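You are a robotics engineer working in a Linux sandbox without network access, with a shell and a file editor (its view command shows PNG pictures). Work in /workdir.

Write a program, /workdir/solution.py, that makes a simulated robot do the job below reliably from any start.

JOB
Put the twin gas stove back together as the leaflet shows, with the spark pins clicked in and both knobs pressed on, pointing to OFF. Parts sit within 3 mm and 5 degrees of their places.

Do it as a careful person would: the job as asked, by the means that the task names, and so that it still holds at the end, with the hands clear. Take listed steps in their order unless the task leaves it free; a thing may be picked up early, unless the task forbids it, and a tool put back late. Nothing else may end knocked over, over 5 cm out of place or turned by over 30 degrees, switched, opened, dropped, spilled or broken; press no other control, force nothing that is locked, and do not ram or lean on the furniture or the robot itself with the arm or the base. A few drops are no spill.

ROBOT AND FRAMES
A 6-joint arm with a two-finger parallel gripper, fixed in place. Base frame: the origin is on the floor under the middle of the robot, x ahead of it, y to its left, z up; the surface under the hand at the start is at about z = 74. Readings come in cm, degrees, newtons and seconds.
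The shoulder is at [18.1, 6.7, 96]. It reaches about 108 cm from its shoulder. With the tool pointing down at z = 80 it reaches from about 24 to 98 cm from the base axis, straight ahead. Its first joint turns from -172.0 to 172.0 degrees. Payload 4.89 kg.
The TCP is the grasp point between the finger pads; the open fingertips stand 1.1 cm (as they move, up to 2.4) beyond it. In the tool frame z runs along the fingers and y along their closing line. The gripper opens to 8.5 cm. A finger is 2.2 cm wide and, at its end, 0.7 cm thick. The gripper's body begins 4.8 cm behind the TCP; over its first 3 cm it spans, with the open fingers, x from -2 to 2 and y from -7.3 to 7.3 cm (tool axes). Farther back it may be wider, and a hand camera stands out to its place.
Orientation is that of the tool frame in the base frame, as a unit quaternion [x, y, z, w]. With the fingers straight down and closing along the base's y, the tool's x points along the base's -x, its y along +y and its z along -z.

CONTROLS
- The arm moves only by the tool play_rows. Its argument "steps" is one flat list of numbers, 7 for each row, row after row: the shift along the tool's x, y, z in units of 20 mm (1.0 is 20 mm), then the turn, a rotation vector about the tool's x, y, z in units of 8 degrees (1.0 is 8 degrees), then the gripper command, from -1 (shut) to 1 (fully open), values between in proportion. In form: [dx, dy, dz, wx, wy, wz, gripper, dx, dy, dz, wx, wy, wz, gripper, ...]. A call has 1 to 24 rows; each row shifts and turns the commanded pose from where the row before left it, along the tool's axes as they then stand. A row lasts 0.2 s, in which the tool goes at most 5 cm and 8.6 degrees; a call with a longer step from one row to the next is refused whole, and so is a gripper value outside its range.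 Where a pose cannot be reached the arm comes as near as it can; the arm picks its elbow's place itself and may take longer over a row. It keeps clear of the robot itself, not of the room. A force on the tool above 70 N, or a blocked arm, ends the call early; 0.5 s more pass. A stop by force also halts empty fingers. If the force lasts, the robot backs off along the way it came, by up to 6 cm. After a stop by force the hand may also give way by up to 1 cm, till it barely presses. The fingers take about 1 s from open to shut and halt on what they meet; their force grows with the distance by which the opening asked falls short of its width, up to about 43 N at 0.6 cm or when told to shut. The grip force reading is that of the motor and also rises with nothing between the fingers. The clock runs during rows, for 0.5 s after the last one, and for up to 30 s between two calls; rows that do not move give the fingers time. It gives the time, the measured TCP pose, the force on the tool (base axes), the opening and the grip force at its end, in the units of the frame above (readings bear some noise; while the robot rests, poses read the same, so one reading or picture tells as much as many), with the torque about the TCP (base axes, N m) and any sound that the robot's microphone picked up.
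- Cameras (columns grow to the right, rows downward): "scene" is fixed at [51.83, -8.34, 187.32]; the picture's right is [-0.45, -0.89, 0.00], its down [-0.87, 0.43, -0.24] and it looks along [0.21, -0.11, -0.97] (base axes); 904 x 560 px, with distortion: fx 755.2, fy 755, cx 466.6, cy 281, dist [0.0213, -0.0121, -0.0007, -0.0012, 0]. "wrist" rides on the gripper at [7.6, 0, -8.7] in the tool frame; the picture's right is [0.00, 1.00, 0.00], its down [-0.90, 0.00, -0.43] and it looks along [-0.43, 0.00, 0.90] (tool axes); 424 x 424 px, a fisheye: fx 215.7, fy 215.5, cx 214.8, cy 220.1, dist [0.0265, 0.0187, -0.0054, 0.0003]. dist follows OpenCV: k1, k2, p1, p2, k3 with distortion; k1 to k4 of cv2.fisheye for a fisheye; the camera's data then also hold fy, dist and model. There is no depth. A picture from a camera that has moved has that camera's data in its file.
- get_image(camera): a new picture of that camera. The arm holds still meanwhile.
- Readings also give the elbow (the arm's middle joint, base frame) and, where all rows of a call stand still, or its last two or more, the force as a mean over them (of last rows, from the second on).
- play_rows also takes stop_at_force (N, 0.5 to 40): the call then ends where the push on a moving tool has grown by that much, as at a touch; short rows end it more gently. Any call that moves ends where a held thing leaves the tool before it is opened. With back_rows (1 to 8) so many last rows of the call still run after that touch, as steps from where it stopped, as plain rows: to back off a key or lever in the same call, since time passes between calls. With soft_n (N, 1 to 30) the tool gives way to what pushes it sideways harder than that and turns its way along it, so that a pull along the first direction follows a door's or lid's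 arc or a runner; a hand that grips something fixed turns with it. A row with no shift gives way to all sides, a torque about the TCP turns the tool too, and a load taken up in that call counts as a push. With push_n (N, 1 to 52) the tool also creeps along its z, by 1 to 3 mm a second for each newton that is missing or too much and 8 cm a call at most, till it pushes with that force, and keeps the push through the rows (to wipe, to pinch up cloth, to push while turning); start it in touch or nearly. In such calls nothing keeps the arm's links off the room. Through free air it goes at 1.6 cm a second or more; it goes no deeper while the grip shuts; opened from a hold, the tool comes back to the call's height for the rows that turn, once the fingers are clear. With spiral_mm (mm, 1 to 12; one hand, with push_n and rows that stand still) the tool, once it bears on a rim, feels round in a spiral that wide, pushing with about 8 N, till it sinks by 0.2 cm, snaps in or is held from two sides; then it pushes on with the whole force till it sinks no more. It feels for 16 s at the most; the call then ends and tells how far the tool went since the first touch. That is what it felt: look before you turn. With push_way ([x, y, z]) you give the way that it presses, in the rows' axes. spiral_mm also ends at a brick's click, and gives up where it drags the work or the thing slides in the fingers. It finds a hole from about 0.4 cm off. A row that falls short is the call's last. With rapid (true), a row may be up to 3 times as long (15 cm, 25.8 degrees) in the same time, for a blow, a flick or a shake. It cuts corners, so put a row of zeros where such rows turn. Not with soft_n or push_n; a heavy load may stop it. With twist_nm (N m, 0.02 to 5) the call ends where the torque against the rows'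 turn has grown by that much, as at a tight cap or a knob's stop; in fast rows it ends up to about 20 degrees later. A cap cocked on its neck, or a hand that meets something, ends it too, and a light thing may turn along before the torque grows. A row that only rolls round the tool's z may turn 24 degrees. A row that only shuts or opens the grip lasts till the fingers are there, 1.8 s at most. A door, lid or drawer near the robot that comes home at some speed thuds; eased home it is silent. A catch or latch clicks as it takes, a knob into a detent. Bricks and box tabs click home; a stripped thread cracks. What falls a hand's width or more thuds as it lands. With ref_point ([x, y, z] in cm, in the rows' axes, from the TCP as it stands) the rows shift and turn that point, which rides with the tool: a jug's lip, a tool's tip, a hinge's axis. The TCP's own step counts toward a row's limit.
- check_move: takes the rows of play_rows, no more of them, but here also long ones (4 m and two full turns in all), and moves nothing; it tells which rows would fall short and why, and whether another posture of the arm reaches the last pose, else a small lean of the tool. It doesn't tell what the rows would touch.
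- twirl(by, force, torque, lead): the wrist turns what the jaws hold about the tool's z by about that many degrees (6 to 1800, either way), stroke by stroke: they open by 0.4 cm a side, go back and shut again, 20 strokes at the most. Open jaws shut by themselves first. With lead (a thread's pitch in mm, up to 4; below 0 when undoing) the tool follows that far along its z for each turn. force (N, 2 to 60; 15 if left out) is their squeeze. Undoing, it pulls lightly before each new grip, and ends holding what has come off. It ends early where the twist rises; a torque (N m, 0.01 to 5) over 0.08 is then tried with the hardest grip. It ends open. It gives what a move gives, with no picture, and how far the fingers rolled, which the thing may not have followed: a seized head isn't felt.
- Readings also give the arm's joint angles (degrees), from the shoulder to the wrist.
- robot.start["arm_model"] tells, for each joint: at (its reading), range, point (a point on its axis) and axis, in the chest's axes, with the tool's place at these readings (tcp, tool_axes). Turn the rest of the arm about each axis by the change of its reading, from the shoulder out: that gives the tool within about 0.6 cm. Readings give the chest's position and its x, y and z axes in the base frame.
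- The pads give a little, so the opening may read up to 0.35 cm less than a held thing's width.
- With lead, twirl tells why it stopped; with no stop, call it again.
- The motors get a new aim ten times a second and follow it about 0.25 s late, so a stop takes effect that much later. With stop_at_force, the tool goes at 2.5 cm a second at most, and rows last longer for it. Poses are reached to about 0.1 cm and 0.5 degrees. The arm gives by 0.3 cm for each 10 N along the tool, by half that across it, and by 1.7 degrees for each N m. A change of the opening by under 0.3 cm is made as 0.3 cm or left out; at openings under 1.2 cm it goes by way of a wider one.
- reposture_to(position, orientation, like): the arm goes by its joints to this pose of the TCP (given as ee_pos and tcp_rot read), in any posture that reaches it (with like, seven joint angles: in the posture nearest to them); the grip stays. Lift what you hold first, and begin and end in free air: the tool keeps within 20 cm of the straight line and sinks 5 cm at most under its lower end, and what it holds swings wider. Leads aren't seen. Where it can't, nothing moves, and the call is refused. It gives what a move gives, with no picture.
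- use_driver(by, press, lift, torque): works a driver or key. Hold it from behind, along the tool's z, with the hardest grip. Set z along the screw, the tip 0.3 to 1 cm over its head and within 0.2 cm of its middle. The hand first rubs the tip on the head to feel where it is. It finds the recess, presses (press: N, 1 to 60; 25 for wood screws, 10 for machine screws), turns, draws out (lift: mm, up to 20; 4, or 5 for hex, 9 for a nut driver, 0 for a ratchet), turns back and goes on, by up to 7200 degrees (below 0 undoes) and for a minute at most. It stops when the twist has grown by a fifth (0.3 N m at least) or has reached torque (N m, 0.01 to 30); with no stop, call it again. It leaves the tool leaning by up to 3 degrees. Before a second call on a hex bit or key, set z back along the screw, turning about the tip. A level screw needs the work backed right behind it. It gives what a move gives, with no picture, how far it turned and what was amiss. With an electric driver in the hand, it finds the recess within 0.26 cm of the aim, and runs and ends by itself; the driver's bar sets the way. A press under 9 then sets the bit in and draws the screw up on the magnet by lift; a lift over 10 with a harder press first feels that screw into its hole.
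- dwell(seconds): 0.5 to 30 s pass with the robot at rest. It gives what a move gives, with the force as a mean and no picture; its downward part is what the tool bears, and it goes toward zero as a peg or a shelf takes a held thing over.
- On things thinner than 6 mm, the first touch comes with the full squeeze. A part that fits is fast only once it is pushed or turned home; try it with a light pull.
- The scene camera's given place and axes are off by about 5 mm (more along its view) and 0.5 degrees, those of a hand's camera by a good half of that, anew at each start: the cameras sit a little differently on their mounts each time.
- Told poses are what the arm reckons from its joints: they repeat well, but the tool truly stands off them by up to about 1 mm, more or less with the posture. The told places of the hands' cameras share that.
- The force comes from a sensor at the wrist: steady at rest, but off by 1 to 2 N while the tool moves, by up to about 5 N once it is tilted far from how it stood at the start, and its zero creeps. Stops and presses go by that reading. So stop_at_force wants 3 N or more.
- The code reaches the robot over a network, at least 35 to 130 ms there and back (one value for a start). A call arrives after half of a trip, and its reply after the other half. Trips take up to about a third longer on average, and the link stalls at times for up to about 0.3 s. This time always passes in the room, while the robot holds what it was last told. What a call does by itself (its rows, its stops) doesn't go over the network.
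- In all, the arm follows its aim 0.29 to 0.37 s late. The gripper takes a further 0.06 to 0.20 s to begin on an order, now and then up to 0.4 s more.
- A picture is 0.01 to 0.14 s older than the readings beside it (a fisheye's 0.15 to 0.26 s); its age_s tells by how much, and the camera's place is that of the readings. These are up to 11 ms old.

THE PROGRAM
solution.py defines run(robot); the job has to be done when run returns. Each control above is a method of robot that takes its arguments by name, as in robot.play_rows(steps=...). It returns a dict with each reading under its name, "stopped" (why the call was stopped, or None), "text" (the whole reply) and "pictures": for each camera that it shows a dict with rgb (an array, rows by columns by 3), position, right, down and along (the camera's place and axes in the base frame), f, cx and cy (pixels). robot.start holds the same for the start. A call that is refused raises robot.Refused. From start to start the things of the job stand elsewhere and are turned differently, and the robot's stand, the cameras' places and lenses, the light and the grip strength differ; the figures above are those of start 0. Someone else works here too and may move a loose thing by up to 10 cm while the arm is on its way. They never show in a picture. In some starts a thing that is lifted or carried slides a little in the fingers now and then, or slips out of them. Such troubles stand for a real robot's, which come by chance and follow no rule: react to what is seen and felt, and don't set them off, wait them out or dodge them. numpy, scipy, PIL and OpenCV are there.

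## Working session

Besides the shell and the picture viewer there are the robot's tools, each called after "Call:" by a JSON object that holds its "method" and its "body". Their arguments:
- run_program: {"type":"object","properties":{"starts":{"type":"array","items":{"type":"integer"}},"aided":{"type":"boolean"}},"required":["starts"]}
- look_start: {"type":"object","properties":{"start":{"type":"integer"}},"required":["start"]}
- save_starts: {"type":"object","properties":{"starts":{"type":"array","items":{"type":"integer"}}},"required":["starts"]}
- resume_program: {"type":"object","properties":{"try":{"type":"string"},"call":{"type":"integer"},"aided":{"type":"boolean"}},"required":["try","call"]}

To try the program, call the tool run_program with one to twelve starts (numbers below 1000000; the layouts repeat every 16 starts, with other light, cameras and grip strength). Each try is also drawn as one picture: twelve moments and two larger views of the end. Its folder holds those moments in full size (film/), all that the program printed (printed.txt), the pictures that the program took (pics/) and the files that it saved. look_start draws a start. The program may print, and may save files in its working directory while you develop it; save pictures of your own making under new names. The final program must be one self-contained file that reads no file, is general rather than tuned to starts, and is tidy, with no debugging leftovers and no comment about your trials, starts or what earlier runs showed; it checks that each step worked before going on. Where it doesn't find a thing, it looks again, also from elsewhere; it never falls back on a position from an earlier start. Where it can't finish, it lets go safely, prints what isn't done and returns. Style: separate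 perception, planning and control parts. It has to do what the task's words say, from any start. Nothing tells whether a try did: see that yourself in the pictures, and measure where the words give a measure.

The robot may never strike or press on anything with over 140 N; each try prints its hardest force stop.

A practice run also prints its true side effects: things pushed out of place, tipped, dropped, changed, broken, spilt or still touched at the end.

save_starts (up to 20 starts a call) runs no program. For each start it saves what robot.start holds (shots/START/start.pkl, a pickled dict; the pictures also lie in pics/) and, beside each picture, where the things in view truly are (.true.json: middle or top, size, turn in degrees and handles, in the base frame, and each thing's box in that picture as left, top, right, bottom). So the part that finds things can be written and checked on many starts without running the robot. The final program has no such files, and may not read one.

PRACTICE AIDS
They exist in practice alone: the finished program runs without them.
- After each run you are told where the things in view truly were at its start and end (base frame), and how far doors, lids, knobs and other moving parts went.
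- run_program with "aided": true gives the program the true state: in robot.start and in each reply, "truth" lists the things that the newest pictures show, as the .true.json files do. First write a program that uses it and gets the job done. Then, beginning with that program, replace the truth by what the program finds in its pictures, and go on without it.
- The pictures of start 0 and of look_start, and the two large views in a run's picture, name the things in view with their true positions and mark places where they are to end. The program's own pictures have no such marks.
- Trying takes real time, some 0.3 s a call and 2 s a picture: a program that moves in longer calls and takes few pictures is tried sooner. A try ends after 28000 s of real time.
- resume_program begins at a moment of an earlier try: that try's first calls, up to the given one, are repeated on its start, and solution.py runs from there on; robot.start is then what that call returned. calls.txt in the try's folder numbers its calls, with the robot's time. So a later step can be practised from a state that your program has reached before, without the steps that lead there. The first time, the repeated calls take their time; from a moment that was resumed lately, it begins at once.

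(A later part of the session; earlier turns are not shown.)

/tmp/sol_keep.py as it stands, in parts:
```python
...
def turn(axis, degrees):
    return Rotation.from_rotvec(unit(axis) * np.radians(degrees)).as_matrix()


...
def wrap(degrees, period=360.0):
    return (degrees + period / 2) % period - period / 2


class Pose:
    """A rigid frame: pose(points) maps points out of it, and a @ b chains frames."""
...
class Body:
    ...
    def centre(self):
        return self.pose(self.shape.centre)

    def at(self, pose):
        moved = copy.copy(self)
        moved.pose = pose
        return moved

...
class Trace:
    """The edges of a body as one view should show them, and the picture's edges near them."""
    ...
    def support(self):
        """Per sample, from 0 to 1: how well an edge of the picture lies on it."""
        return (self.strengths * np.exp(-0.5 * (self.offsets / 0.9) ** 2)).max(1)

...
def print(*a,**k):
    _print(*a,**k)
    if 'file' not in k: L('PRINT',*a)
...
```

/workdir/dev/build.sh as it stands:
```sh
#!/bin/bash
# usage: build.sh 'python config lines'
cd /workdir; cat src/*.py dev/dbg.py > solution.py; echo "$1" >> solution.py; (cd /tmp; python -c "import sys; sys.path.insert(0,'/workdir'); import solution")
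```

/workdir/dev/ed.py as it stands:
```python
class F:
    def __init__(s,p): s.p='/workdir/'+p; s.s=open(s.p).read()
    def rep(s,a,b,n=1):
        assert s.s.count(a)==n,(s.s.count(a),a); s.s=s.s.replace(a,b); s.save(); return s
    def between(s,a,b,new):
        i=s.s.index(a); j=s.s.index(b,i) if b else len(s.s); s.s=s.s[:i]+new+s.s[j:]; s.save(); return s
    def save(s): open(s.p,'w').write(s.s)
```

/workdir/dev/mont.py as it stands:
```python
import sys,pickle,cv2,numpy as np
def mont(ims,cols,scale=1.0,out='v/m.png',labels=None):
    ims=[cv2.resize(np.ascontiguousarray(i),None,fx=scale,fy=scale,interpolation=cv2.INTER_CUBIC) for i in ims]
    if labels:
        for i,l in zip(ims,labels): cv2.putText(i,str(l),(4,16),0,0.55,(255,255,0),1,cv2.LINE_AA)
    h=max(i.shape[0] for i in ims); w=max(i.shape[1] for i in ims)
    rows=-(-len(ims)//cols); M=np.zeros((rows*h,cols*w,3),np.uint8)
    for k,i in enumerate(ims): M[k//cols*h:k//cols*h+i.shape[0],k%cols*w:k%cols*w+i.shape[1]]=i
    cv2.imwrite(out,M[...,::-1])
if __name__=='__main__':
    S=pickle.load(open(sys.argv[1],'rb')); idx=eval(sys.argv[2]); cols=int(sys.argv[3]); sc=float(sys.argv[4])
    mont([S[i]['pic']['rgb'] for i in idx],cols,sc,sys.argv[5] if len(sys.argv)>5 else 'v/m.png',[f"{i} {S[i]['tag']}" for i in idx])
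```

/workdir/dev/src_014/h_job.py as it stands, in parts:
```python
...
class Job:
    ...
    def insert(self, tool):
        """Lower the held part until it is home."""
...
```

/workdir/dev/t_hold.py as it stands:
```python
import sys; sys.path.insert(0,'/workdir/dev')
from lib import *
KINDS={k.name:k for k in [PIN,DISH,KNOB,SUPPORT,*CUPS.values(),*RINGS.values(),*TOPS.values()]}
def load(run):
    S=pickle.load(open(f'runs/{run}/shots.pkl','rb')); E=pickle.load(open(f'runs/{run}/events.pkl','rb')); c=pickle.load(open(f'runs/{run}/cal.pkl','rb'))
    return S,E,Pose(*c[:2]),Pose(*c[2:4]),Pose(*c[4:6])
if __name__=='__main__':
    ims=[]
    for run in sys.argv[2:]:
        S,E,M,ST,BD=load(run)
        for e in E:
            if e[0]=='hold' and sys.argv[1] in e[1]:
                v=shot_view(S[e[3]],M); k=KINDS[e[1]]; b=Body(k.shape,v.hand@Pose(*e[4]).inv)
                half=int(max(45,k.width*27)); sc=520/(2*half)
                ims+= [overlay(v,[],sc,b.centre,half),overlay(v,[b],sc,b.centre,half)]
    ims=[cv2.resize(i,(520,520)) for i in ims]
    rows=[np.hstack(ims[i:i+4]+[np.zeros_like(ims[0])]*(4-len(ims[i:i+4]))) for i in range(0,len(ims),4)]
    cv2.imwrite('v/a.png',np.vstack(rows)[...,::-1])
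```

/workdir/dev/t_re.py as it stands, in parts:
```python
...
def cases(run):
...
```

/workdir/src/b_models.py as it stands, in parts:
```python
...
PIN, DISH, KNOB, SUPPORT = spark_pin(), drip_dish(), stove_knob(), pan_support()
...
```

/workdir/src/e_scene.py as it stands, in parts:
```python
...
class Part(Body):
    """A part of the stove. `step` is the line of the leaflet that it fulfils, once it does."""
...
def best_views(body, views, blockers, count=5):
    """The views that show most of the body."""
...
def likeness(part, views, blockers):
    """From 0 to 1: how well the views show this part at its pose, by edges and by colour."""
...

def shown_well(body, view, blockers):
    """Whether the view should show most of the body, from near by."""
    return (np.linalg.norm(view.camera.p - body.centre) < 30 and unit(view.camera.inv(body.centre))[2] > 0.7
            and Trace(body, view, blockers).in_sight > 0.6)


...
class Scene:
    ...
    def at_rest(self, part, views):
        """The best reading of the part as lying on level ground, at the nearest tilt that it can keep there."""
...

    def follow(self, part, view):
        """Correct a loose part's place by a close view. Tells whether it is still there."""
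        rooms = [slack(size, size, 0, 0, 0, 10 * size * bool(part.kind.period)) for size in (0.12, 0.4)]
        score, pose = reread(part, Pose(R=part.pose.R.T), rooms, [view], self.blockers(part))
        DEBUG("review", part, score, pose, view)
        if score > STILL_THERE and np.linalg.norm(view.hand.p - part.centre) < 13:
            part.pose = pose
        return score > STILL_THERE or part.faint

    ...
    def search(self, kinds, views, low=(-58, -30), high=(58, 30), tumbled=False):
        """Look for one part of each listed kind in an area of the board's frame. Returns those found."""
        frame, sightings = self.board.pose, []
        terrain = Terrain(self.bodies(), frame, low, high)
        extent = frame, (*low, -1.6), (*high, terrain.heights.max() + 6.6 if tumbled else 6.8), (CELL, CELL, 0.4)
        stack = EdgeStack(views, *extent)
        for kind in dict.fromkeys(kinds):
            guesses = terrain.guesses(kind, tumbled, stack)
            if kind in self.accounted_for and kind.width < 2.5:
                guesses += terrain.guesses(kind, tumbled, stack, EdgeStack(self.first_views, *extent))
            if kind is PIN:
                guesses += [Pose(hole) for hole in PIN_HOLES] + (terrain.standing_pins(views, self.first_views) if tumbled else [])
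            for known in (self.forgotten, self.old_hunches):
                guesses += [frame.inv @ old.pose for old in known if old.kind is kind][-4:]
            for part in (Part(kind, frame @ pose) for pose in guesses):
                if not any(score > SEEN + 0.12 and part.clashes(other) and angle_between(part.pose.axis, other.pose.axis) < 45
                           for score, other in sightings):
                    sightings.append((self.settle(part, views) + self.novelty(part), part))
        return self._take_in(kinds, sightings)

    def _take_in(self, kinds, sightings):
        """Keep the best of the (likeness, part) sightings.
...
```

```bash
cd /workdir && cat src/h_job.py; cat dev/dbg.py; cat dev/t_flip.py; cat dev/lg.sh; cat dev/t_re.py
```

```text
# ======================================================================================
# The job
# ======================================================================================

ATTEMPTS = 12           # for each line of the leaflet

# Looks as (target in the stove's frame, distance, side, pitch); see Planner.look.
STOVE_LOOKS = [((0, 0, PLATE), 21, 90, 0), ((0, 0, PLATE), 21, 150, 0), ((0, 0, PLATE), 21, -90, 0),
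               ((-7, 0, PLATE), 19, -60, -30), ((7, 0, PLATE), 19, 0, -35), ((7, 0, PLATE), 19, 60, -30),
               ((0, -4, PLATE), 20, 0, 22)]
BOARD_LOOKS = [((32, 2, 0), 25, 0, 0), ((33, -16, 0), 23, 0, 0), ((16, -17, 0), 22, 0, 0), ((0, -17, 0), 22, 0, 0),
               ((-16, -17, 0), 22, 0, 0), ((-33, -16, 0), 23, 0, 0), ((-34, 2, 0), 25, 0, 0), ((-30, -6, 0), 22, -100, -10)]
ROUND_ABOUT = [(23, -80, -20), (23, 0, -25), (23, 80, -20), (23, 0, 15)]      # (distance, side, pitch)

Load = collections.namedtuple("Load", "part grasp")         # `part` tells where it was taken from


class Job:
    def __init__(self, robot):
        self.robot, self.arm = robot, Arm(robot)
        self.planner = Planner(self.arm.joints, self.arm.mount)
        self.steps, self.scene, self.load = leaflet_steps(), None, None
        self.clicked_in = set()     # the steps whose part was heard to click
        self.tries, self.swings = collections.Counter(), itertools.cycle((60, -60, 0))

    # ---- getting about -----------------------------------------------------------------

    def in_the_way(self):
        return self.scene.obstacles() + [Body(PARTS_ROOM, self.scene.board.pose)]

    def go(self, pose):
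        load = self.load and Body(self.load.part.shape, self.load.grasp.hold.inv)
        opening = max(self.arm.opening, self.arm.asked_opening)
        self.arm.move(*self.planner.route(self.arm.aim, pose, opening, self.in_the_way(), load))

    def back_off(self):
        self.arm.move(self.arm.joints.drawn_in(backed_off(self.arm.aim)), pace=1.5)

    def look_at(self, target, angles):
        """Views of a point from those of the (distance, side, pitch) that the arm can take."""
        views, self.arm.asked_opening = [], FULL_OPENING
        for distance, side, pitch in angles:
            pose = self.planner.look(target, distance, self.in_the_way(), side, pitch)
            if pose:
                self.go(pose)
                views.append(self.arm.look())
        return views

    def look_over(self, looks, swing=0):
        return [view for target, distance, side, pitch in looks
                for view in self.look_at(self.scene.stove.pose(target), [(distance, side + swing, pitch)])]

    # ---- finding things ----------------------------------------------------------------

    def find_stove(self):
        """Find the stove and the board, and correct the hand camera's mount on them. Returns the views taken."""
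        wide = [self.arm.view_of(camera, picture) for camera, picture in self.robot.start["pictures"].items()]
        for _, guess in guess_stove(wide):
            self.scene = Scene(guess)
            views = self.look_over([((0, -4, PLATE), 32, 0, 0)])
            self.scene = Scene(guess_stove(wide + views)[0][1])
            if self.scene.fit_stove(views, (8, 6, 4, 3, 2, 1.2)) > 0.35:
                views += self.look_over(STOVE_LOOKS + BOARD_LOOKS)
                if self.scene.fit_stove(views, (5, 3, 2, 1.2, 0.8, 0.7), self.arm.mount) > 0.5:
                    return views
            wide += views[:1]
        raise Trouble("the stove was not found")

    def missing(self):
        wanted = collections.Counter(step.kind for step in self.steps)
        return list((wanted - collections.Counter(part.kind for part in self.scene.parts)).elements())

    def search_near(self, point):
        """Look for the missing parts round a point, however they lie. Returns the views taken."""
        point = np.r_[point[:2], heights_under(np.array([point]), self.scene.bodies())]
        centre = self.scene.board.pose.inv(point)[:2]
        views = self.look_at(point, ROUND_ABOUT)
        for view in views:
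            self.scene.review(view)
        self.scene.search(self.missing(), views, centre - 21, centre + 21, tumbled=True)
        return views

    def search_all_over(self, kind):
        """Look for a part all over the workplace, each time from other sides, and then closer at what might be it."""
        self.scene.search([kind], self.look_over(BOARD_LOOKS + STOVE_LOOKS[::2], next(self.swings)), tumbled=True)
        for hunch in self.scene.hunches[:3]:
            if kind in self.missing():
                self.search_near(hunch.centre)

    # ---- handling parts ----------------------------------------------------------------

    def reach_for(self, part, grasp):
        """Bring the open fingers round the part, looking on the way whether things still lie where they did."""
        self.arm.asked_opening = FULL_OPENING
        self.go(backed_off(part.pose @ grasp.hold))
        gone = self.scene.review(self.arm.look())
        if gone:
            raise Trouble(f"the {gone[0].kind.name} is not where it was", gone[0].centre)
        tool = part.pose @ grasp.hold
        self.arm.set_opening(grasp.opening)
        self.arm.move(backed_off(tool))
        if self.arm.feel_to(tool, 6, pace=0.3) and np.linalg.norm(self.arm.aim.p - tool.p) > 0.3:
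            self.planner.failed.append(tool)
            raise Trouble(f"the fingers met something on their way to the {part.kind.name}")
        view = self.arm.look()
        if not self.scene.follow(part, view) or np.linalg.norm((part.pose @ grasp.hold).p - tool.p) > 0.5:
            raise Trouble(f"the {part.kind.name} is not between the fingers")
        if part.kind is KNOB and pointer_lead(part, [view]) < -0.1:
            raise Trouble("the knob points the other way")

    def close_on(self, pinch):
        """Shut the fingers. Tells whether they halted at the width expected."""
        self.arm.set_opening(0)
        return abs(self.arm.opening - pinch.width) < min(0.35, pinch.width / 2)

    def pick(self, part, grasp):
        self.reach_for(part, grasp)
        if not self.close_on(grasp.pinch):
            self.planner.failed.append(self.arm.aim)
            self.arm.set_opening(grasp.opening)
            raise Trouble(f"the fingers did not close on the {part.kind.name} as they should")
        off = (part.pose @ grasp.hold).inv(self.arm.pose.p) * (1, 0, 1)
        self.load = Load(part, grasp._replace(hold=grasp.hold @ Pose(off)))
        self.scene.parts.remove(part)
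        self.back_off()

    def holding(self):
        return bool(self.load) and self.arm.opening > self.load.grasp.pinch.width / 2

    def lower_to(self, goal):
        """Carry the held part over its goal and lower it till it touches. Tells how high above the goal it is then."""
        part, grasp = self.load
        self.go((goal @ grasp.hold).shifted(HOVER * Z))
        hold = grasp.hold if part.kind.push or not self.holding() else read_hold(part.kind, grasp, self.arm.look())
        if hold is not grasp.hold and self.arm.joints.reaches(goal @ hold):
            grasp = grasp._replace(hold=hold)
            self.load = Load(part, grasp)
            self.arm.move((goal @ hold).shifted(HOVER * Z))
        tool, self.arm.sounds = goal @ grasp.hold, ""
        if self.holding():
            self.arm.feel_to(tool.shifted(-0.6 * Z), 4, pace=0.15, slow=2.0)
        if not self.holding():
            raise Trouble(f"the {part.kind.name} slipped out of the fingers")
        DEBUG("touch", self.arm.pose.p - tool.p)
        return self.arm.pose.p[2] - tool.p[2]

    def release(self):
        self.arm.set_opening(self.load.grasp.pinch.width + RELEASE_PLAY)
        self.load = None
        self.back_off()

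    def put_down(self, goal):
        """Leave the held part at a place that is not its seat, and see how it lies there."""
        self.lower_to(goal)
        self.release()
        self.search_near(goal.p)

    def push_home(self, kind):
        """Press the held part in, feeling for its hole where it does not click at once."""
        self.arm.press(kind.push)
        if not self.arm.clicked:
            if not self.arm.feel_for_seat(10) and not self.arm.clicked:
                raise Trouble(f"the {kind.name} did not find its hole")
            self.arm.press(kind.push)

    def finish_pin(self, pin):
        """Press a pin on its head if it has not clicked. Then grip it crosswise: the flat pads set it upright.

        Tells whether the fingers felt the pin standing in its socket.
        """
        grasp = self.planner.cross_grasp(pin, self.arm.aim, self.scene.obstacles())
        if not grasp:
            return False
        tool, felt = pin.pose @ grasp.hold, False
        self.go(backed_off(tool))
        if not self.arm.clicked:
            head = Pose(pin.pose((0, 0, pin.shape.points[:, 2].max())) - fingertip(0) * tool.axis, tool.R)
            self.arm.set_opening(0)
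            self.arm.move(head.shifted(2.5 * Z))
            if self.arm.feel_to(head, 4):
                self.arm.press(1.5 * PIN.push)
            self.arm.move(backed_off(tool))
        self.arm.set_opening(grasp.opening)
        if not self.arm.feel_to(tool, 6, pace=0.3):
            felt = self.close_on(grasp.pinch)
            self.arm.give_way()
            self.arm.set_opening(grasp.opening)
        self.back_off()
        return felt

    def confirm(self, step):
        """Look from two sides, and in doubt from more, whether the step's part sits in its seat."""
        seat = self.scene.stove.pose @ step.seat
        self.arm.set_opening(FULL_OPENING)
        side = wrap(heading(-self.arm.pose.R[:, 0]) - heading(self.arm.joints.posture(self.arm.pose).outward))
        views = [self.arm.look()] + self.look_at(seat(step.kind.shape.centre), [(19, side - np.copysign(85, side), -10)])
        if not (self.scene.shows_seated(step, views) or self.scene.shows_seated(step, views + self.look_at(seat.p, ROUND_ABOUT))):
            raise Trouble(f"the {step.kind.name} does not sit right", seat.p)

    # ---- the leaflet's steps -----------------------------------------------------------

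    def install(self, step, part, plan):
        self.pick(part, plan.grasp)
        height = self.lower_to(plan.goal)
        if step.kind.push:
            self.push_home(step.kind)
        elif height > 0.2:
            self.arm.feel_for_seat(8)
        self.release()
        felt_in_place = step.kind is PIN and self.finish_pin(Part(PIN, plan.goal))
        if self.arm.clicked:
            self.clicked_in.add(step)
        elif step.kind.push:
            raise Trouble(f"the {step.kind.name} did not click", plan.goal.p)
        if not felt_in_place:
            self.confirm(step)
        self.scene.seat(step)

    def found_seated(self, step):
        """Whether the step's part turns out to be in its seat already."""
        seat = self.scene.stove.pose @ step.seat
        if step.kind.push and step not in self.clicked_in:
            return False
        seated = [part for part in self.scene.loose(step.kind) if part.sits_in(seat)]
        if not seated and step.kind in self.missing():
            return self.scene.shows_seated(step, self.look_at(seat.p, ROUND_ABOUT), strictly=False)
        self.scene.forget(seated)
        return bool(seated)

    def attempt(self, step):
        """One go at a line of the leaflet: fit its part, or else lay the part out so that it can be fitted."""
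        kind, seat = step.kind, self.scene.stove.pose @ step.seat
        if kind in self.missing() and (self.tries[step] <= 2 or not self.scene.loose(kind)):
            self.search_all_over(kind)
        if self.found_seated(step):
            return self.scene.seat(step)
        parts = sorted(self.scene.loose(kind), key=lambda part: np.linalg.norm(part.centre - seat.p))
        for part in parts:
            obstacles, on_seat = self.scene.obstacles(but=part), np.linalg.norm(part.pose.p - seat.p) < 2
            fit_now = (part.pose.tilt < TOPPLED or not kind.rights_from) and not (on_seat and self.tries[step] % 3 == 0)
            plan = fit_now and self.planner.plan(part, ways_to_sit(kind, seat), obstacles)
            if plan:
                return self.install(step, part, plan)
            plan = self.planner.plan_aside(part, self.scene.board.pose, obstacles)
            if plan:
                self.pick(part, plan.grasp)
                self.put_down(plan.goal)
                return on_seat and self.inspect(self.look_at(seat.p, ROUND_ABOUT), seat.p)
        if parts:
            raise Trouble(f"no grasp was found for the {kind.name}", parts[0].centre)
        raise Trouble(f"no loose {kind.name} was found")

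    def inspect(self, views, near):
        """Check the uppermost of the parts that lie loosely in their seats near a point; look for those that do not."""
        astray = [part for part in self.scene.uppermost() if not part.kind.push
                  and np.linalg.norm((part.centre - near)[:2]) < 12 and not self.scene.shows_seated(part.step, views)]
        if astray:
            print("Out of its seat: " + ", ".join(part.step.name for part in astray))
            self.scene.forget(astray)
            self.search_near(astray[0].centre)

    def place_of(self, trouble):
        return self.arm.pose((0, 0, 2)) if trouble.place is None else trouble.place

    def recover(self, kind, place):
        """Free the hand after a trouble and find out how things lie now."""
        self.back_off()
        if self.holding():
            return self.put_down(self.load.part.pose)
        self.load = None
        self.scene.forget([part for part in self.scene.loose(kind) if np.linalg.norm((part.centre - place)[:2]) < 9])
        self.inspect(self.search_near(place), place)

    def undone(self):
        done = [part.step for part in self.scene.parts] if self.scene else []
        return [step for step in self.steps if step not in done]

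    def work_through(self):
        """Do the open steps in the leaflet's order."""
        while self.undone():
            step = self.undone()[0]
            self.tries[step] += 1
            if self.tries[step] > ATTEMPTS:
                raise Trouble(f"gave up on the {step.name}")
            try:
                self.attempt(step)
            except Trouble as trouble:
                self.get_over(trouble, step)

    def get_over(self, trouble, step):
        """Recover from a trouble, and from those that come up in doing so."""
        place = self.place_of(trouble)
        for _ in range(4):
            print(f"{step.name}: {trouble}")
            try:
                return self.recover(step.kind, place)
            except OutOfReach as further:
                trouble = further
                self.arm.swing_home()
            except Trouble as further:
                trouble, place = further, self.place_of(further)
        raise trouble

    def assemble(self):
        views = self.find_stove()
        self.scene.survey(self.missing(), views)
        while self.undone():
            self.work_through()
            for side in SIDES.values():
                burner = self.scene.stove.pose((*burner_at(side), PLATE + 3))
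                self.inspect(self.look_at(burner, ROUND_ABOUT[:3]), burner)

    def withdraw(self):
        """Put back what the hand still holds and take it well clear of the work."""
        if self.holding():
            self.lower_to(self.load.part.pose)
            self.release()
        if self.scene:
            self.look_over([((0, -4, PLATE), 34, 0, 0)])


def run(robot):
    job = Job(robot)
    for stage in (job.assemble, job.withdraw):
        try:
            stage()
        except (Trouble, robot.Refused) as trouble:
            print(f"Stopped: {trouble}.")
    undone = job.undone()
    print("Not done: " + ", ".join(step.name for step in undone) if undone else "The stove is back together.")


# ---------------------------------------------------------------- dev wrapper
import pickle,time,traceback,os
DROPS=[]; ONLY=[]; SEED=0
np.set_printoptions(precision=2, suppress=True, linewidth=200)
_LOG=open('log.txt','w'); _SHOTS=[]; _EV=[]; _S={'n':0,'truth':None,'job':None,'d':{}}
def L(*a): print(f"[{_S['n']:3d} {_S['d'].get('time',0):5.0f}s]",*a,file=_LOG,flush=True)
def _tr(kind,c):
    T=[t for t in (_S['truth'] or []) if t['name']==kind.name]
    if not T: return ''
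    t=min(T,key=lambda t:np.linalg.norm(c-t['centre'])); return f" truth-est {_S['job'].scene.stove.pose.R.T@(t['centre']-c)} tilt {t['tilt']} yaw {t['yaw']}"
def PP(P): return (P.p.copy(),P.R.copy())
def DEBUG(tag,*a):
    sc=_S['job'].scene
    if tag=='sight':
        if a[1]>.45: L('  sight',a[0].kind.name,f'{a[1]:.2f}',sc.board.pose.inv(a[0].centre),f'tilt {a[0].pose.tilt:.0f}',_tr(a[0].kind,a[0].centre))
    elif tag=='review':
        p,s,pose,v=a; d=np.linalg.norm(v.hand.p-p.centre); _EV.append((tag,p.kind.name,s,d,len(_SHOTS)-1,PP(pose)))
        if d<5 or s<.5 or np.linalg.norm(pose.p-p.pose.p)>.2: L('  review',p.kind.name,f'{s:.2f} d {d:.0f} moved',pose.p-p.pose.p,_tr(p.kind,pose(p.shape.centre)))
    elif tag=='hold':
        k,s,g,h,v=a; pv=Pose(g.pinch.centre,g.hold.R); tw=(g.hold.inv@pv).twist_to(h.inv@pv); P=v.hand@h.inv
        _EV.append((tag,k.name,s,len(_SHOTS)-1,PP(g.hold),g.pinch.centre,PP(h)))
        L('  hold',k.name,f'{s:.2f} slid',tw[:3],np.degrees(tw[3:]).round(1),f'tilt {P.tilt:.1f}',_tr(k,P(k.shape.centre)))
    elif tag=='seated':
        p,s,seat,V=a; _EV.append((tag,p.kind.name,s,len(_SHOTS)-1,len(V),PP(seat),PP(p.pose)))
        L('  seated',p.kind.name,len(V),f'{s:.2f} off',seat.inv(p.centre)-p.shape.centre,f'tilt {p.pose.tilt:.1f} yaw {heading(seat.R.T@p.pose.R[:,0]):.1f}','| vs seat',_tr(p.kind,seat(p.shape.centre)))
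    elif tag=='gripped':
        j=_S['job']; j.arm.look(); k,g=j.held; _EV.append((tag,k.name,0,len(_SHOTS)-1,PP(g.hold),g.pinch.centre))
    else: L('  '+tag,*a,_S['job'].arm.sounds)
def _inhand(d):
    j=_S['job']
    if not(j and j.load and d.get('truth')): _S['ih']=None; return
    k,g=j.load.part.kind,j.load.grasp; T=Pose(d['ee_pos'],Rotation.from_quat(d['tcp_rot']).as_matrix()); P=T@g.hold.inv; c=P(k.shape.centre)
    C=[t for t in d['truth'] if t['name']==k.name]
    if not C: return
    t=min(C,key=lambda t:np.linalg.norm(c-t['centre'])); off=T.R.T@(t['centre']-c); now=np.r_[off,(t['tilt']-P.tilt)/20]
    if _S.get('ih') is None or np.abs(now-_S['ih']).max()>.25:
        L('      in hand' if _S.get('ih') is None else '      IN HAND CHANGED',off,'tilt',t['tilt'],f'exp {P.tilt:.0f} dyaw {wrap(t["yaw"]-heading(P.R[:,0])):.0f} w',d['opening']); _S['ih']=now
def _moved(d):
    old=_S.setdefault('all',{}); j=_S['job']
    if not d.get('truth'): return
    _S.setdefault('tl',[]).append((_S['n'],d['time'],d['ee_pos'],d['tcp_rot'],d['opening'],d['truth']))
class _Robot:
    def __init__(s,r): s.r=r; s.start=r.start; s.Refused=r.Refused
    def get_image(s,**k):
        d=s.r.get_image(**k); _S['n']+=1; _S['truth']=d.get('truth'); a=_S['job'].arm
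        _inhand({**_S['d'],**d}) if 'ee_pos' in {**_S['d'],**d} else None
        _SHOTS.append(dict(tag=str(_S['n']),pic=d['pictures'][k['camera']],p=a.pose.p,R=a.pose.R,opening=a.opening,truth=d.get('truth'))); return d
    def play_rows(s,**k):
        j=_S['job']; n=len(k['steps'])//7
        if not j.load: _S['todrop']=None; _S['armed']=False
        elif not _S.get('armed'):
            _S['armed']=True; nm=j.load.part.kind.name; w=[x for x in DROPS if x[0] in nm]
            if w and j.load.part.pose.tilt<TOPPLED and _S.get('step') not in _S.setdefault('dropped',[]) and _S.get('installing'):
                _S['dropped'].append(_S.get('step')); _S['todrop']=int(_RNG.integers(*w[0][1:]))
        if _S.get('todrop') is not None and len(k)==1:
            if _S['todrop']<n:
                r=_S['todrop']; st=np.array(k['steps']).reshape(-1,7)[:r+4]; st[r:,6]=min(2*(j.load.grasp.pinch.width+1.2)/FULL_OPENING-1,1); _S['todrop']=None
                s.r.play_rows(steps=[float(x) for x in st.ravel()]); _S['n']+=1
                d=dict(s.r.play_rows(steps=[0.,0,0,0,0,0,-1])); _S['n']+=1; _S['d']=d; d['stopped']='dev drop'; L('DEV DROP',j.load.part.kind.name,'row',r,'at',np.array(d['ee_pos'])); return d
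            _S['todrop']-=n
        d=s.r.play_rows(**k); _S['n']+=1; _S['d']=d; o={a:b for a,b in k.items() if a not in('steps','push_way')}
        _inhand(d); _moved(d)
        if d['stopped'] or d.get('heard') or 'push_n' in o: L('     rows',len(k['steps'])//7,o,'p',np.array(d['ee_pos']),'F',np.array(d['contact_force']),'w',d['opening'],d['gripper_force'],(d['stopped'] or '')[:90],d.get('heard',''))
        return d
def _wrap(cls,name,show):
    f=getattr(cls,name)
    def g(self,*a,**k):
        t=time.process_time(); r=f(self,*a,**k); m=show(self,a,r)
        if m is not None: L(name,m,f'({time.process_time()-t:.1f}s)')
        return r
    setattr(cls,name,g)
def _g(pl,a,g):
    if not g: return 'NONE'
    goal=g.goal; g=g.grasp
    t=a[0].pose@g.hold; return f"==== {a[0].kind.name} at {_S['job'].scene.board.pose.inv(a[0].centre)} ptilt {a[0].pose.tilt:.0f} lean {180-g.hold.tilt:.0f} depth {((g.hold((0,0,fingertip(g.pinch.width)))-g.pinch.centre)@g.hold.axis):.2f} open {g.opening:.1f} tooltilt {180-t.tilt:.0f} roll {pl.joints.posture(t).roll:.0f} w {g.pinch.width} goal tilt {goal.tilt:.0f} tool {180-(goal@g.hold).tilt:.0f}"
_wrap(Planner,'plan',_g); _wrap(Planner,'cross_grasp',lambda s,a,r:r and f'dot {a[0].pose.R@r.pinch.across@a[1].R[:,1]:.2f} lean {180-r.hold.tilt:.0f}'); _wrap(Scene,'fit_stove',lambda s,a,r:f'{r:.2f} {s.stove.pose.p}'); _wrap(Scene,'search',lambda s,a,r:f'{len(r)} of {len(a[0])}')
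_wrap(Scene,'search',lambda s,a,r:_EV.append(('search',[k.name for k in a[0]],len(_SHOTS),len(a[1]),a[2:],[(p.kind.name,*PP(p.pose),p.step and p.step.name) for p in s.parts if p not in r]))) 
_wrap(Arm,'set_opening',lambda s,a,r:f'{s.opening}' if a[0]==0 else None)
_inst=Job.install
def _install(s,step,*a):
    _S['installing']=True; _S['step']=step
    try: return _inst(s,step,*a)
    finally: _S['installing']=False
Job.install=_install
_wt=Job.work_through
def _work(s):
    if ONLY: s.steps=[st for st in s.steps if any(w in st.name for w in ONLY)]
    while True:
        try: return _wt(s)
        except Trouble as t:
            if not DROPS or 'gave up' not in str(t): raise
            print('SKIP',t); s.steps.remove(s.undone()[0])
Job.work_through=_work
_init=Job.__init__
def _i(s,r):
    global _RNG
    _S['job']=s; _init(s,r); _RNG=np.random.default_rng(int(r.start['pictures']['scene']['rgb'].sum())+SEED)
Job.__init__=_i
_run=run; _print=print
def print(*a,**k):
    _print(*a,**k)
    if 'file' not in k: L('PRINT',*a)
def run(robot):
    try: _run(_Robot(robot))
    except Exception: print(traceback.format_exc())
    j=_S['job']; print(f"calls {_S['n']} pics {len(_SHOTS)} cpu {time.process_time():.0f}")
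    pickle.dump(_SHOTS,open('shots.pkl','wb')); pickle.dump(_EV,open('events.pkl','wb')); pickle.dump(_S.get('tl'),open('tl.pkl','wb'))
    pickle.dump((*PP(j.arm.mount),*PP(j.scene.stove.pose),*PP(j.scene.board.pose)),open('cal.pkl','wb'))
import sys; sys.path.insert(0,'/workdir/dev')
from t_re import *
ims=[]
for run in sys.argv[1].split(','):
  for e,sc,V,T in cases(run):
    for t in T:
        k=KINDS[t['name']]
        if 180 not in k.topples or k is KNOB or 8<t['tilt']<172 or t['centre'][2]>83 or len(V)>6: continue
        c=np.array(t['centre']); res=[]
        for tilt in (0,180):
            R=turn(X,tilt); p=Part(k,Pose(c-R@k.shape.centre,R)); bl=sc.blockers(p); W=best_views(p,V,bl)
            s,pose=sc.at_rest(p,W); p.pose=pose; tr=[Trace(p,v,bl) for v in W]
            res.append((s,sum(x.support()@x.weight for x in tr),sum(x.weight.sum() for x in tr)))
            if t['tilt']>90: ims.append(np.hstack([overlay(v,[p] if tilt or 1 else [],3,p.centre,40,gamma=.5,blockers=bl) for v in W[:2]]+[overlay(v,[],3,p.centre,40,gamma=.5) for v in W[2*(tilt>0):2*(tilt>0)+2]]))
        (a,b,c_),(d,f,g)=res
        if a>.4: print(run[-2:],k.name[:5],k.name[-4:],t['tilt'],f'{a:.2f}/{d:.2f}',' '.join(f'{((f-z*g)-(b-z*c_))/c_:.2f}' for z in (.2,.35)),end=' | ',flush=True)
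if ims: cv2.imwrite('v/a.png',np.vstack(ims)[...,::-1])
#!/bin/bash
# concise log: top sightings only
awk '/ sight /{c++; if(c<='${2:-2}')print; next} /rows|set_opening|cross_grasp|search None|in hand|fit_stove/{next} {c=0; print}' $1/log.txt | sed 's/spark //g; s/stove knob/knob/g; s/burner //g; s/  */ /g' | cut -c1-${3:-170} | uniq -f3
import sys; sys.path.insert(0,'/workdir/dev')
from t_hold import *
import lib
SC=[]
def _dbg(tag,*a):
    if tag=='sight': SC.append((a[1],a[0]))
lib.DEBUG=_dbg
STEPS={s.name:s for s in leaflet_steps()}
def cases(run):
    S,E,M,ST,BD=load(run); ev=[e for e in E if e[0]=='search']; V0=[shot_view(s,M) for s in S[ev[0][2]-ev[0][3]:ev[0][2]]]
    first_parts=[Part(KINDS[n],Pose(p,R)) for n,p,R,st in ev[1][5] if not st]
    for t in {(t['name'],tuple(t['centre'])) for s in S[:ev[0][2]] for t in s['truth']}:
        if t[0] in KINDS: k=KINDS[t[0]]; first_parts.append(Part(k,Pose(np.array(t[1])-k.shape.centre)))
    for e in ev[1:]:
        sc=Scene(ST); sc.board.pose=BD; sc.parts=[Part(KINDS[n],Pose(p,R),STEPS.get(st)) for n,p,R,st in e[5]]
        sc.first_views,sc.first_parts,sc.accounted_for=V0,first_parts,set(KINDS.values())
        T={}
        for s in S[max(e[2]-e[3]-0,0):e[2]]:
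            for t in s['truth']:
                if t['name'] in e[1] and not any(np.linalg.norm(p.centre-t['centre'])<1 and p.kind.name==t['name'] for p in sc.parts): T[tuple(np.round(t['centre'],0))]=t
        yield e,sc,[shot_view(s,M) for s in S[e[2]-e[3]:e[2]]],list(T.values())
if __name__=='__main__':
  for run in sys.argv[1].split(','):
    seen=collections.Counter()
    for e,sc,V,T in cases(run):
        key=(tuple(e[1]),len(V)>6,len(T)); seen[key]+=1
        if seen[key]>int(sys.argv[2]): continue
        SC.clear(); t0=time.time(); F=sc.search([KINDS[n] for n in e[1]],V,*e[4][:2],tumbled=True); line=''
        for t in T:
            m=[(s,p) for s,p in SC if p.kind.name==t['name'] and np.linalg.norm(p.centre-t['centre'])<1.2]
            c=sc.board.pose.inv(np.array(t['centre'])).round(0); line+=f" {t['name'][-4:]} {c} t{t['tilt']}: "
            if m: s,p=max(m,key=first); line+=f"{s:.2f} e{np.linalg.norm(p.centre-t['centre']):.2f} t{p.pose.tilt:.0f}"+(f" y{wrap(heading(p.pose.R[:,0])-t['yaw']):.0f}" if p.kind.period else '')+' |'
            else: line+='MISSED |'
        fl=[(s,p) for s,p in SC if not any(p.kind.name==t['name'] and np.linalg.norm(p.centre-t['centre'])<2 for t in T) and not any(p.clashes(o) for o in sc.parts if o not in F)]
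        if fl: s,p=max(fl,key=first); line+=f' false {s:.2f} {p.kind.name[-4:]} {sc.board.pose.inv(p.centre).round(0)} t{p.pose.tilt:.0f}'
        print(run[-2:],e[2],len(V),(np.array(e[4][0])+21).round(0) if e[4] else 'all',f'{time.time()-t0:.0f}s',line,flush=True)
```

```bash
cd /workdir && python - <<'E'
import sys; sys.path.insert(0,'dev')
from ed import F
F('src/e_scene.py').rep('''    def follow(self, part, view):''','''    def tell_way_up(self, part, views):
        """Turn the reading of a flat round part over where the views give more evidence for the other side."""
        if part.kind.period or 180 not in part.kind.topples or abs(wrap(part.pose.tilt, 180)) > 12:
            return
        blockers, pivot = self.blockers(but=part), Pose(part.shape.centre)
        views = best_views(part, views, blockers)
        _, turned = self.at_rest(part.at(part.pose @ pivot @ Pose(R=turn(X, 180)) @ pivot.inv), views)
        part.pose = max(part.pose, turned, key=lambda pose: evidence(part.at(pose), views, blockers) * (1.15 if pose.tilt < 90 else 1))

    def follow(self, part, view):''').rep('''        return self._take_in(kinds, sightings)
''','''        found = self._take_in(kinds, sightings)
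        for part in found if tumbled else ():
            self.tell_way_up(part, views)
        return found
''').rep('''def shown_well(''','''def evidence(body, views, blockers):
    """How much of the body's edges the views show beyond what chance would; more edges can give more."""
    return sum((trace.support() - 0.27) @ trace.weight for trace in (Trace(body, view, blockers) for view in views))


def shown_well(''')
E
dev/build.sh ''; cat dev/lib.py | head -30; ls runs; (timeout 550 python dev/t_re.py 026_start62 2 > /tmp/a.txt 2>&1 & timeout 550 python dev/t_re.py $(ls runs | grep -E 'start(58|59|63|64)' | tr '\n' ',' | sed 's/,$//') 1 > /tmp/b.txt 2>&1; wait); cat /tmp/a.txt /tmp/b.txt | cut -c1-200
```

```text
import sys,os,pickle,glob,time,json
sys.path.insert(0,'/workdir/dev')
from mont import mont
for _n in sorted(glob.glob('/workdir/src/*.py')): exec(compile(open(_n).read(),_n,'exec'),globals())
np.set_printoptions(precision=2, suppress=True, linewidth=170)
MOUNT0=Pose([7.62,0,-8.63],Rotation.from_matrix(np.array([[0,-0.9028,-0.4301],[1,0,0],[0,-0.4301,0.9028]])).as_matrix())
def shot_view(s,mount=MOUNT0):
    p=s['pic']
    v=View(p,Pose(s['p'],camera_pose(p).R@MOUNT0.R.T),mount,s['opening']) if p['model']=='fisheye' else View(p,Pose(),camera_pose(p))
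    v.rgb=p['rgb']; return v
def overlay(view,bodies,scale=3,centre=None,half=80,gamma=0.7,blockers=()):
    im=(255*(view.rgb/255.)**gamma).astype(np.uint8); x0=y0=0
    if centre is not None:
        c=view.pixels(np.array(centre,float)); x0=int(np.clip(c[0]-half,0,im.shape[1]-2*half)); y0=int(np.clip(c[1]-half,0,im.shape[0]-2*half)); im=im[y0:y0+2*half,x0:x0+2*half]
    im=cv2.resize(im,None,fx=scale,fy=scale,interpolation=cv2.INTER_CUBIC)
    for b in bodies:
        t=Trace(b,view,blockers)
        if not len(t.pixel): continue
        for p,k in zip(t.pixel,t.support()):
            cv2.circle(im,tuple(int(v) for v in np.round(((p-[x0,y0]+.5)*scale-.5)*16)),14,(int(255*(1-k)),int(255*k),0),-1,cv2.LINE_AA,4)
    return im
def rect(view,o,ex,ey,w,px=480,gamma=0.8,step=0.5,norm=True):
    u=(np.arange(px)+.5)/px*w-w/2
    P=np.asarray(o,float)+u[None,:,None]*np.asarray(ex,float)-u[:,None,None]*np.asarray(ey,float)
    im=cv2.remap(view.rgb,view.pixels(P).astype(np.float32),None,cv2.INTER_CUBIC).astype(float)
    if norm: lo,hi=np.percentile(im,[0.5,99.5]); im=np.clip((im-lo)/(hi-lo),0,1)*255
    return (255*(im/255.)**gamma).astype(np.uint8)
RS=turn(Z,-135)
PINS={0:(70.35,-18.05),2:(66.8,-14.5),3:(59.75,-7.45),4:(56.2,-18.05),5:(66.8,-7.45),6:(63.25,-3.85),8:(59.75,-7.45),9:(63.25,-18.05),10:(49.15,-11),11:(56.2,-25.1),12:(56.2,-11)}
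002_start5
003_start0
004_start0
005_start0
006_start10
007_start0
008_start8
009_start8
010_start8
011_start16
011_start17
012_start19
012_start20
012_start21
012_start22
012_start23
012_start25
012_start26
012_start27
012_start28
012_start29
012_start30
012_start31
013_start5
013_start8
014_start32
014_start33
014_start34
014_start35
014_start36
014_start38
015_start36
016_start37
016_start39
016_start41
016_start42
016_start43
016_start44
017_start40
017_start45
017_start46
017_start47
017_start53
017_start55
018_start45
018_start48
018_start49
018_start50
019_start45
019_start48
019_start49
019_start50
020_start51
020_start52
020_start54
020_start56
021_start57
021_start58
021_start59
022_start58
023_start58
024_start58
025_start58
025_start60
025_start61
026_start62
026_start63
026_start64
62 26 4 [-41.  -8.] 4s  dish [-40. -10.   1.] t0: 0.79 e0.10 t0 |
62 37 4 [5. 8.] 5s  dish [22.  1.  5.] t49: MISSED |
62 49 12 all 18s  dish [22.  1.  5.] t49: 0.35 e0.50 t42 | false 0.32 dish [35.  8.  7.] t1
62 69 12 all 19s  dish [22.  1.  5.] t49: MISSED | false 0.36 dish [-40.   9.   6.] t171
62 80 4 [-24.  -5.] 8s   cup [-25.  -5.   1.] t0: 0.64 e0.07 t1 | false 0.27  cup [-23. -13.   2.] t38
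62 91 4 [11.  4.] 21s   cup [14. -8.  1.] t0: 0.86 e0.10 t2 |
62 102 4 [-23. -12.] 4s  ring [-31.  -9.   1.] t0: 0.90 e0.03 t0 | false 0.23 ring [-14.  -6.   3.] t83
62 108 4 [-11.   8.] 5s  ring [-25.   9.   1.] t180: 0.60 e0.04 t180 | false 0.31 ring [-10.   8.  10.] t171
62 119 4 [22. -9.] 11s  ring [22. -9.  1.] t0: 0.80 e0.07 t0 | false 0.29 ring [  4. -20.   1.] t79
62 130 4 [-12.   2.] 5s   top [-15. -10.   1.] t0: 0.74 e0.06 t0 | false 0.52  top [-11.   8.  10.] t10
62 143 4 [-11.   8.] 5s   top [-11.   8.  11.] t0: 0.63 e0.20 t5 | false 0.13  top [-1. -7.  2.] t77
62 190 4 [10.  8.] 12s   top [ 7. -2.  7.] t180: 0.81 e0.22 t0 | false 0.50  top [30.  4.  6.] t62
62 213 4 [-11.   5.] 6s  port [-25.   9.   6.] t28: 0.89 e0.11 t29 y180 | false 0.19 port [-12.   9.  10.] t2
62 224 4 [31.  5.] 5s  port [34.  8.  3.] t0: 0.77 e0.06 t0 y0 | false -0.02 port [27. 11.  7.] t6
58 26 4 [-38. -11.] 4s  dish [-42. -13.   1.] t10: 0.71 e0.14 t9 |
59 24 4 [  2. -11.] 30s  knob [ -5. -16.   1.] t0: 0.62 e0.07 t0 y-0 |  pin [  2. -11.   2.] t0: 0.69 e0.07 t0 | false 0.46  pin [-17. -21.   1.] t0
59 32 4 [-36. -17.] 4s  dish [-35. -12.   1.] t0: 0.73 e0.08 t0 |
59 54 4 [-21.  -1.] 4s   cup [-24.  -3.   2.] t40: 0.69 e0.07 t41 | false 0.34  cup [-24. -12.   2.] t7
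59 65 4 [25. -3.] 17s   cup [24. -3.  1.] t0: 0.73 e0.08 t1 | false 0.33  cup [29.  5.  7.] t10
59 76 4 [-16.  -1.] 4s  ring [-23. -12.   1.] t0: 0.84 e0.02 t0 | false 0.29 ring [-10.   8.   9.] t161
59 87 4 [14.  1.] 11s  ring [20. -8.  1.] t0: 0.93 e0.07 t0 | false 0.33 ring [11.  8. 10.] t179
59 98 4 [-12.   1.] 5s   top [-15. -14.   1.] t0: 0.86 e0.04 t0 | false 0.35  top [-10.   6.  11.] t1
59 109 4 [14. -6.] 12s   top [ 16. -13.   1.] t0: 0.75 e0.09 t0 | false 0.25  top [7. 5. 8.] t87
59 123 4 [  4. -16.] 19s  knob [  4. -16.   1.] t0: 0.71 e0.08 t0 y-1 | false 0.28 knob [-4. -4.  7.] t175
59 133 4 [-25.  10.] 5s  port [-33.  13.   3.] t0: 0.79 e0.06 t0 y90 |
Traceback (most recent call last):
  File "/workdir/dev/t_re.py", line 25, in <module>
    for e,sc,V,T in cases(run):
                    ~~~~~^^^^^
  File "/workdir/dev/t_re.py", line 10, in cases
    S,E,M,ST,BD=load(run); ev=[e for e in E if e[0]=='search']; V0=[shot_view(s,M) for s in S[ev[0][2]-ev[0][3]:ev[0][2]]]
                ~~~~^^^^^
  File "/workdir/dev/t_hold.py", line 5, in load
    S=pickle.load(open(f'runs/{run}/shots.pkl','rb')); E=pickle.load(open(f'runs/{run}/events.pkl','rb')); c=pickle.load(open(f'runs/{run}/cal.pkl','rb'))
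                  ~~~~^^^^^^^^^^^^^^^^^^^^^^^^^^^^^^
FileNotFoundError: [Errno 2] No such file or directory: 'runs/022_start58/shots.pkl'
```

```bash
cd /workdir && cat > dev/t_flip2.py <<'E'
import sys; sys.path.insert(0,'/workdir/dev')
from t_re import *
import lib
for run in sys.argv[1].split(','):
  for e,sc,V,T in cases(run):
    for t in T:
        k=KINDS[t['name']]
        if 180 not in k.topples or k is KNOB or 8<t['tilt']<172 or len(V)>6: continue
        c=np.array(t['centre']); res=[]
        for tilt in (0,180):
            R=turn(X,tilt); p=Part(k,Pose(c-R@k.shape.centre,R)); bl=sc.blockers(p); W=best_views(p,V,bl)
            s,pose=sc.at_rest(p,W); p.pose=pose
            res.append((s,evidence(p,W,bl),p.centre[2]-c[2]))
        print(run[-2:],k.name[:5],k.name[-4:],t['tilt'],f'z{c[2]:.0f}',np.round(res,2).ravel(),flush=True)
E
timeout 500 python dev/t_flip2.py 026_start62,026_start63,026_start64,021_start59,025_start58
```

```text
62 drip  dish 0 z76 [  0.71 803.59   0.04   0.41 236.65  -0.06]
62 large  cup 0 z76 [  0.63 267.49   0.01   0.29  10.5    0.08]
62 small  cup 0 z76 [  0.75 227.42   0.04   0.47  75.88   0.11]
62 large ring 0 z76 [  0.8  220.7   -0.03   0.38  80.71   0.15]
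62 large ring 180 z76 [  0.5   63.     0.02   0.53 122.57   0.04]
62 small ring 0 z76 [  0.8  161.54  -0.02   0.35  44.25   0.1 ]
62 large  top 0 z76 [  0.75 122.49  -0.05   0.5   98.76   0.06]
62 large  top 0 z86 [ 0.    0.   -2.02  0.28  3.09 -2.04]
62 large  top 0 z76 [  0.76 142.95  -0.07   0.49 113.17   0.13]
62 large  top 0 z86 [ 0.    0.   -2.02  0.29  4.72 -2.02]
62 large  top 0 z86 [ 0.    0.   -2.02  0.28  2.78 -2.01]
62 large  top 0 z76 [  0.76 144.09  -0.08   0.49 112.07   0.13]
62 small  top 180 z82 [  0.71  95.41  -0.2    0.71 149.67  -0.07]
63 drip  dish 0 z76 [  0.75 970.78   0.12   0.44 282.98   0.02]
63 large ring 0 z76 [  0.83 209.39   0.05   0.41 100.56   0.17]
63 small ring 0 z76 [  0.85 192.63   0.04   0.36  56.41   0.1 ]
63 large  top 0 z76 [  0.81 158.69  -0.01   0.48 109.04   0.19]
63 large  top 0 z76 [  0.85 162.03  -0.01   0.49 104.74   0.18]
63 small  top 0 z76 [  0.85 132.48  -0.04   0.58 110.54   0.13]
64 drip  dish 0 z76 [  0.69 686.06   0.04   0.42 211.82   0.02]
64 large  cup 0 z76 [  0.67 294.16   0.02   0.31  17.52   0.14]
64 large ring 0 z76 [  0.79 238.    -0.03   0.35  68.28   0.09]
64 small ring 0 z76 [  0.79 174.45  -0.01   0.33  32.31   0.06]
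64 large  top 0 z76 [  0.77 157.39  -0.05   0.47 105.56   0.15]
59 drip  dish 0 z76 [  0.7  832.61   0.06   0.45 280.04  -0.06]
59 drip  dish 0 z76 [  0.74 987.77   0.1    0.46 321.52  -0.03]
59 small  cup 0 z76 [  0.72 256.94   0.05   0.4   64.5    0.18]
59 large ring 0 z76 [  0.84 219.57   0.02   0.41  95.72   0.13]
59 small ring 0 z76 [  0.84 175.68   0.06   0.42  75.89   0.14]
59 large  top 0 z76 [  0.76 113.87  -0.03   0.47  82.24   0.07]
59 small  top 0 z76 [  0.75 118.04  -0.04   0.52  93.14   0.14]
58 small  cup 0 z76 [  0.71 252.46  -0.05   0.38  51.32   0.09]
58 large ring 0 z76 [  0.79 238.33  -0.07   0.35  65.81   0.05]
58 small ring 0 z76 [  0.77 127.51  -0.02   0.33  28.47  -0.  ]
58 large  top 0 z76 [  0.77 145.46  -0.11   0.45  93.64   0.07]
58 small  top 0 z76 [ 0.81 92.35 -0.11  0.52 68.76 -0.01]
```

```bash
cd /workdir && cat > dev/t_flip3.py <<'E'
import sys; sys.path.insert(0,'/workdir/dev')
from t_re import *
for e,sc,V,T in cases('026_start62'):
    if e[2] not in (190,108): continue
    tw=sc.tell_way_up
    def dbg(part,views):
        bl=sc.blockers(part); W=best_views(part,views,bl); pivot=Pose(part.shape.centre)
        s,t=sc.at_rest(part.at(part.pose@pivot@Pose(R=turn(X,180))@pivot.inv),W)
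        print(part.kind.name,part.centre,part.pose.tilt,evidence(part,W,bl),likeness(part,W,bl),'|',s,part.at(t).centre,evidence(part.at(t),W,bl),T[0]['centre'])
        tw(part,views)
    sc.tell_way_up=dbg
    print([ (p.kind.name,p.pose.tilt) for p in sc.search([KINDS[n] for n in e[1]],V,*e[4][:2],tumbled=True)])
E
timeout 500 python dev/t_flip3.py
```

```text
large flame ring [80.71 -7.91 75.94] 179.99983794035762 120.84357681797796 0.5300749309719311 | 0.340641989919305 [80.48 -8.   77.64] 25.245497124859888 [80.7, -7.9, 75.9]
[('large flame ring', 179.99983794035762)]
small burner top [ 50.61 -22.08  81.5 ] 0.00016205964238021514 95.05537577879264 0.7102193258515982 | 0.18579217007037335 [ 50.56 -22.13  82.97] -1.0765454021051455 [50.7, -22.1, 81.7]
[('small burner top', 0.00016205964238021514)]
```

```bash
cd /workdir && python - <<'E'
import sys; sys.path.insert(0,'dev')
from ed import F
F('src/e_scene.py').between('''        blockers, pivot = self.blockers(but=part), Pose(part.shape.centre)
        views = best_views(part, views, blockers)
''','''    def follow(''','''        blockers, pivot, read = self.blockers(but=part), Pose(part.shape.centre), part.pose
        views, part.pose = best_views(part, views, blockers), read @ pivot @ Pose(R=turn(X, 180)) @ pivot.inv
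        part.pose = max(read, self.at_rest(part, views)[1],
                        key=lambda pose: evidence(part.at(pose), views, blockers) * (1.15 if pose.tilt < 90 else 1))

''')
E
grep -n -A14 "def tell_way_up" src/e_scene.py; cat dev/ed.py
```

```text
293:    def tell_way_up(self, part, views):
294-        """Turn the reading of a flat round part over where the views give more evidence for the other side."""
295-        if part.kind.period or 180 not in part.kind.topples or abs(wrap(part.pose.tilt, 180)) > 12:
296-            return
297-        blockers, pivot, read = self.blockers(but=part), Pose(part.shape.centre), part.pose
298-        views, part.pose = best_views(part, views, blockers), read @ pivot @ Pose(R=turn(X, 180)) @ pivot.inv
299-        part.pose = max(read, self.at_rest(part, views)[1],
300-                        key=lambda pose: evidence(part.at(pose), views, blockers) * (1.15 if pose.tilt < 90 else 1))
301-
302-    def follow(self, part, view):
303-        """Correct a loose part's place by a close view. Tells whether it is still there."""
304-        rooms = [slack(size, size, 0, 0, 0, 10 * size * bool(part.kind.period)) for size in (0.12, 0.4)]
305-        score, pose = reread(part, Pose(R=part.pose.R.T), rooms, [view], self.blockers(part))
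306-        DEBUG("review", part, score, pose, view)
307-        if score > STILL_THERE and np.linalg.norm(view.hand.p - part.centre) < 13:
class F:
    def __init__(s,p): s.p='/workdir/'+p; s.s=open(s.p).read()
    def rep(s,a,b,n=1):
        assert s.s.count(a)==n,(s.s.count(a),a); s.s=s.s.replace(a,b); s.save(); return s
    def between(s,a,b,new):
        i=s.s.index(a); j=s.s.index(b,i) if b else len(s.s); s.s=s.s[:i]+new+s.s[j:]; s.save(); return s
    def save(s): open(s.p,'w').write(s.s)
```

```bash
cd /workdir && sed -i 's/abs(wrap(part.pose.tilt, 180)) > 12:/abs(wrap(part.pose.tilt, 180)) > 10:/' src/e_scene.py && timeout 300 python dev/t_flip3.py; grep -n "DEV DROP\|PRINT" runs/026_start62/log.txt | cut -c1-150; wc -l runs/026_start62/calls.txt
```

```text
large flame ring [80.71 -7.91 75.94] 179.99983794035762 120.84357681797796 0.5300749309719311 | 0.340641989919305 [80.48 -8.   77.64] 25.245497124859888 [80.7, -7.9, 75.9]
[('large flame ring', 179.99983794035762)]
small burner top [ 50.61 -22.08  81.5 ] 0.00016205964238021514 95.05537577879264 0.7102193258515982 | 0.18579217007037335 [ 50.56 -22.13  82.97] -1.0765454021051455 [50.7, -22.1, 81.7]
[('small burner top', 179.99987599690925)]
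43:[ 85   210s] DEV DROP drip dish row 0 at [80.72 16.15 90.05]
44:[ 85   210s] PRINT drip dish on the left: the arm was stopped on its way (dev drop)
58:[121   291s] DEV DROP drip dish row 7 at [ 59.13 -27.23  89.95]
59:[121   291s] PRINT drip dish on the right: the arm was stopped on its way (dev drop)
66:[165   400s] PRINT drip dish on the right: no loose drip dish was found
84:[226   541s] DEV DROP large burner cup row 6 at [70.99  1.75 85.45]
85:[226   541s] PRINT large burner cup on the left: the arm was stopped on its way (dev drop)
108:[263   626s] DEV DROP small burner cup row 4 at [ 52.08 -30.03  89.36]
109:[263   626s] PRINT small burner cup on the right: the arm was stopped on its way (dev drop)
141:[295   713s] PRINT large flame ring on the left: the large flame ring is not between the fingers
148:[314   754s] DEV DROP large flame ring row 5 at [ 70.12 -17.01  91.  ]
149:[314   754s] PRINT large flame ring on the left: the arm was stopped on its way (dev drop)
170:[350   832s] DEV DROP small flame ring row 5 at [ 34.96 -28.18  84.75]
171:[350   832s] PRINT small flame ring on the right: the arm was stopped on its way (dev drop)
188:[387   917s] DEV DROP large burner top row 2 at [ 66.78 -11.39  90.04]
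189:[387   917s] PRINT large burner top on the left: the arm was stopped on its way (dev drop)
207:[423  1008s] PRINT large burner top on the left: the large burner top does not sit right
236:[488  1166s] PRINT large burner top on the left: the large burner top does not sit right
243:[503  1202s] PRINT large burner top on the left: the large burner top is not between the fingers
266:[542  1297s] PRINT SKIP gave up on the large burner top on the left
271:[552  1320s] DEV DROP small burner top row 6 at [ 55.17 -31.78  92.42]
272:[552  1320s] PRINT small burner top on the right: the arm was stopped on its way (dev drop)
311:[636  1518s] DEV DROP pan support row 7 at [ 67.85 -14.44  94.01]
312:[636  1518s] PRINT pan support on the left: the arm was stopped on its way (dev drop)
327:[671  1596s] DEV DROP pan support row 5 at [ 38.14 -44.23  88.87]
328:[671  1596s] PRINT pan support on the right: the arm was stopped on its way (dev drop)
345:[715  1707s] PRINT The stove is back together.
346:[715  1707s] PRINT calls 715 pics 236 cpu 253
715 runs/026_start62/calls.txt
```

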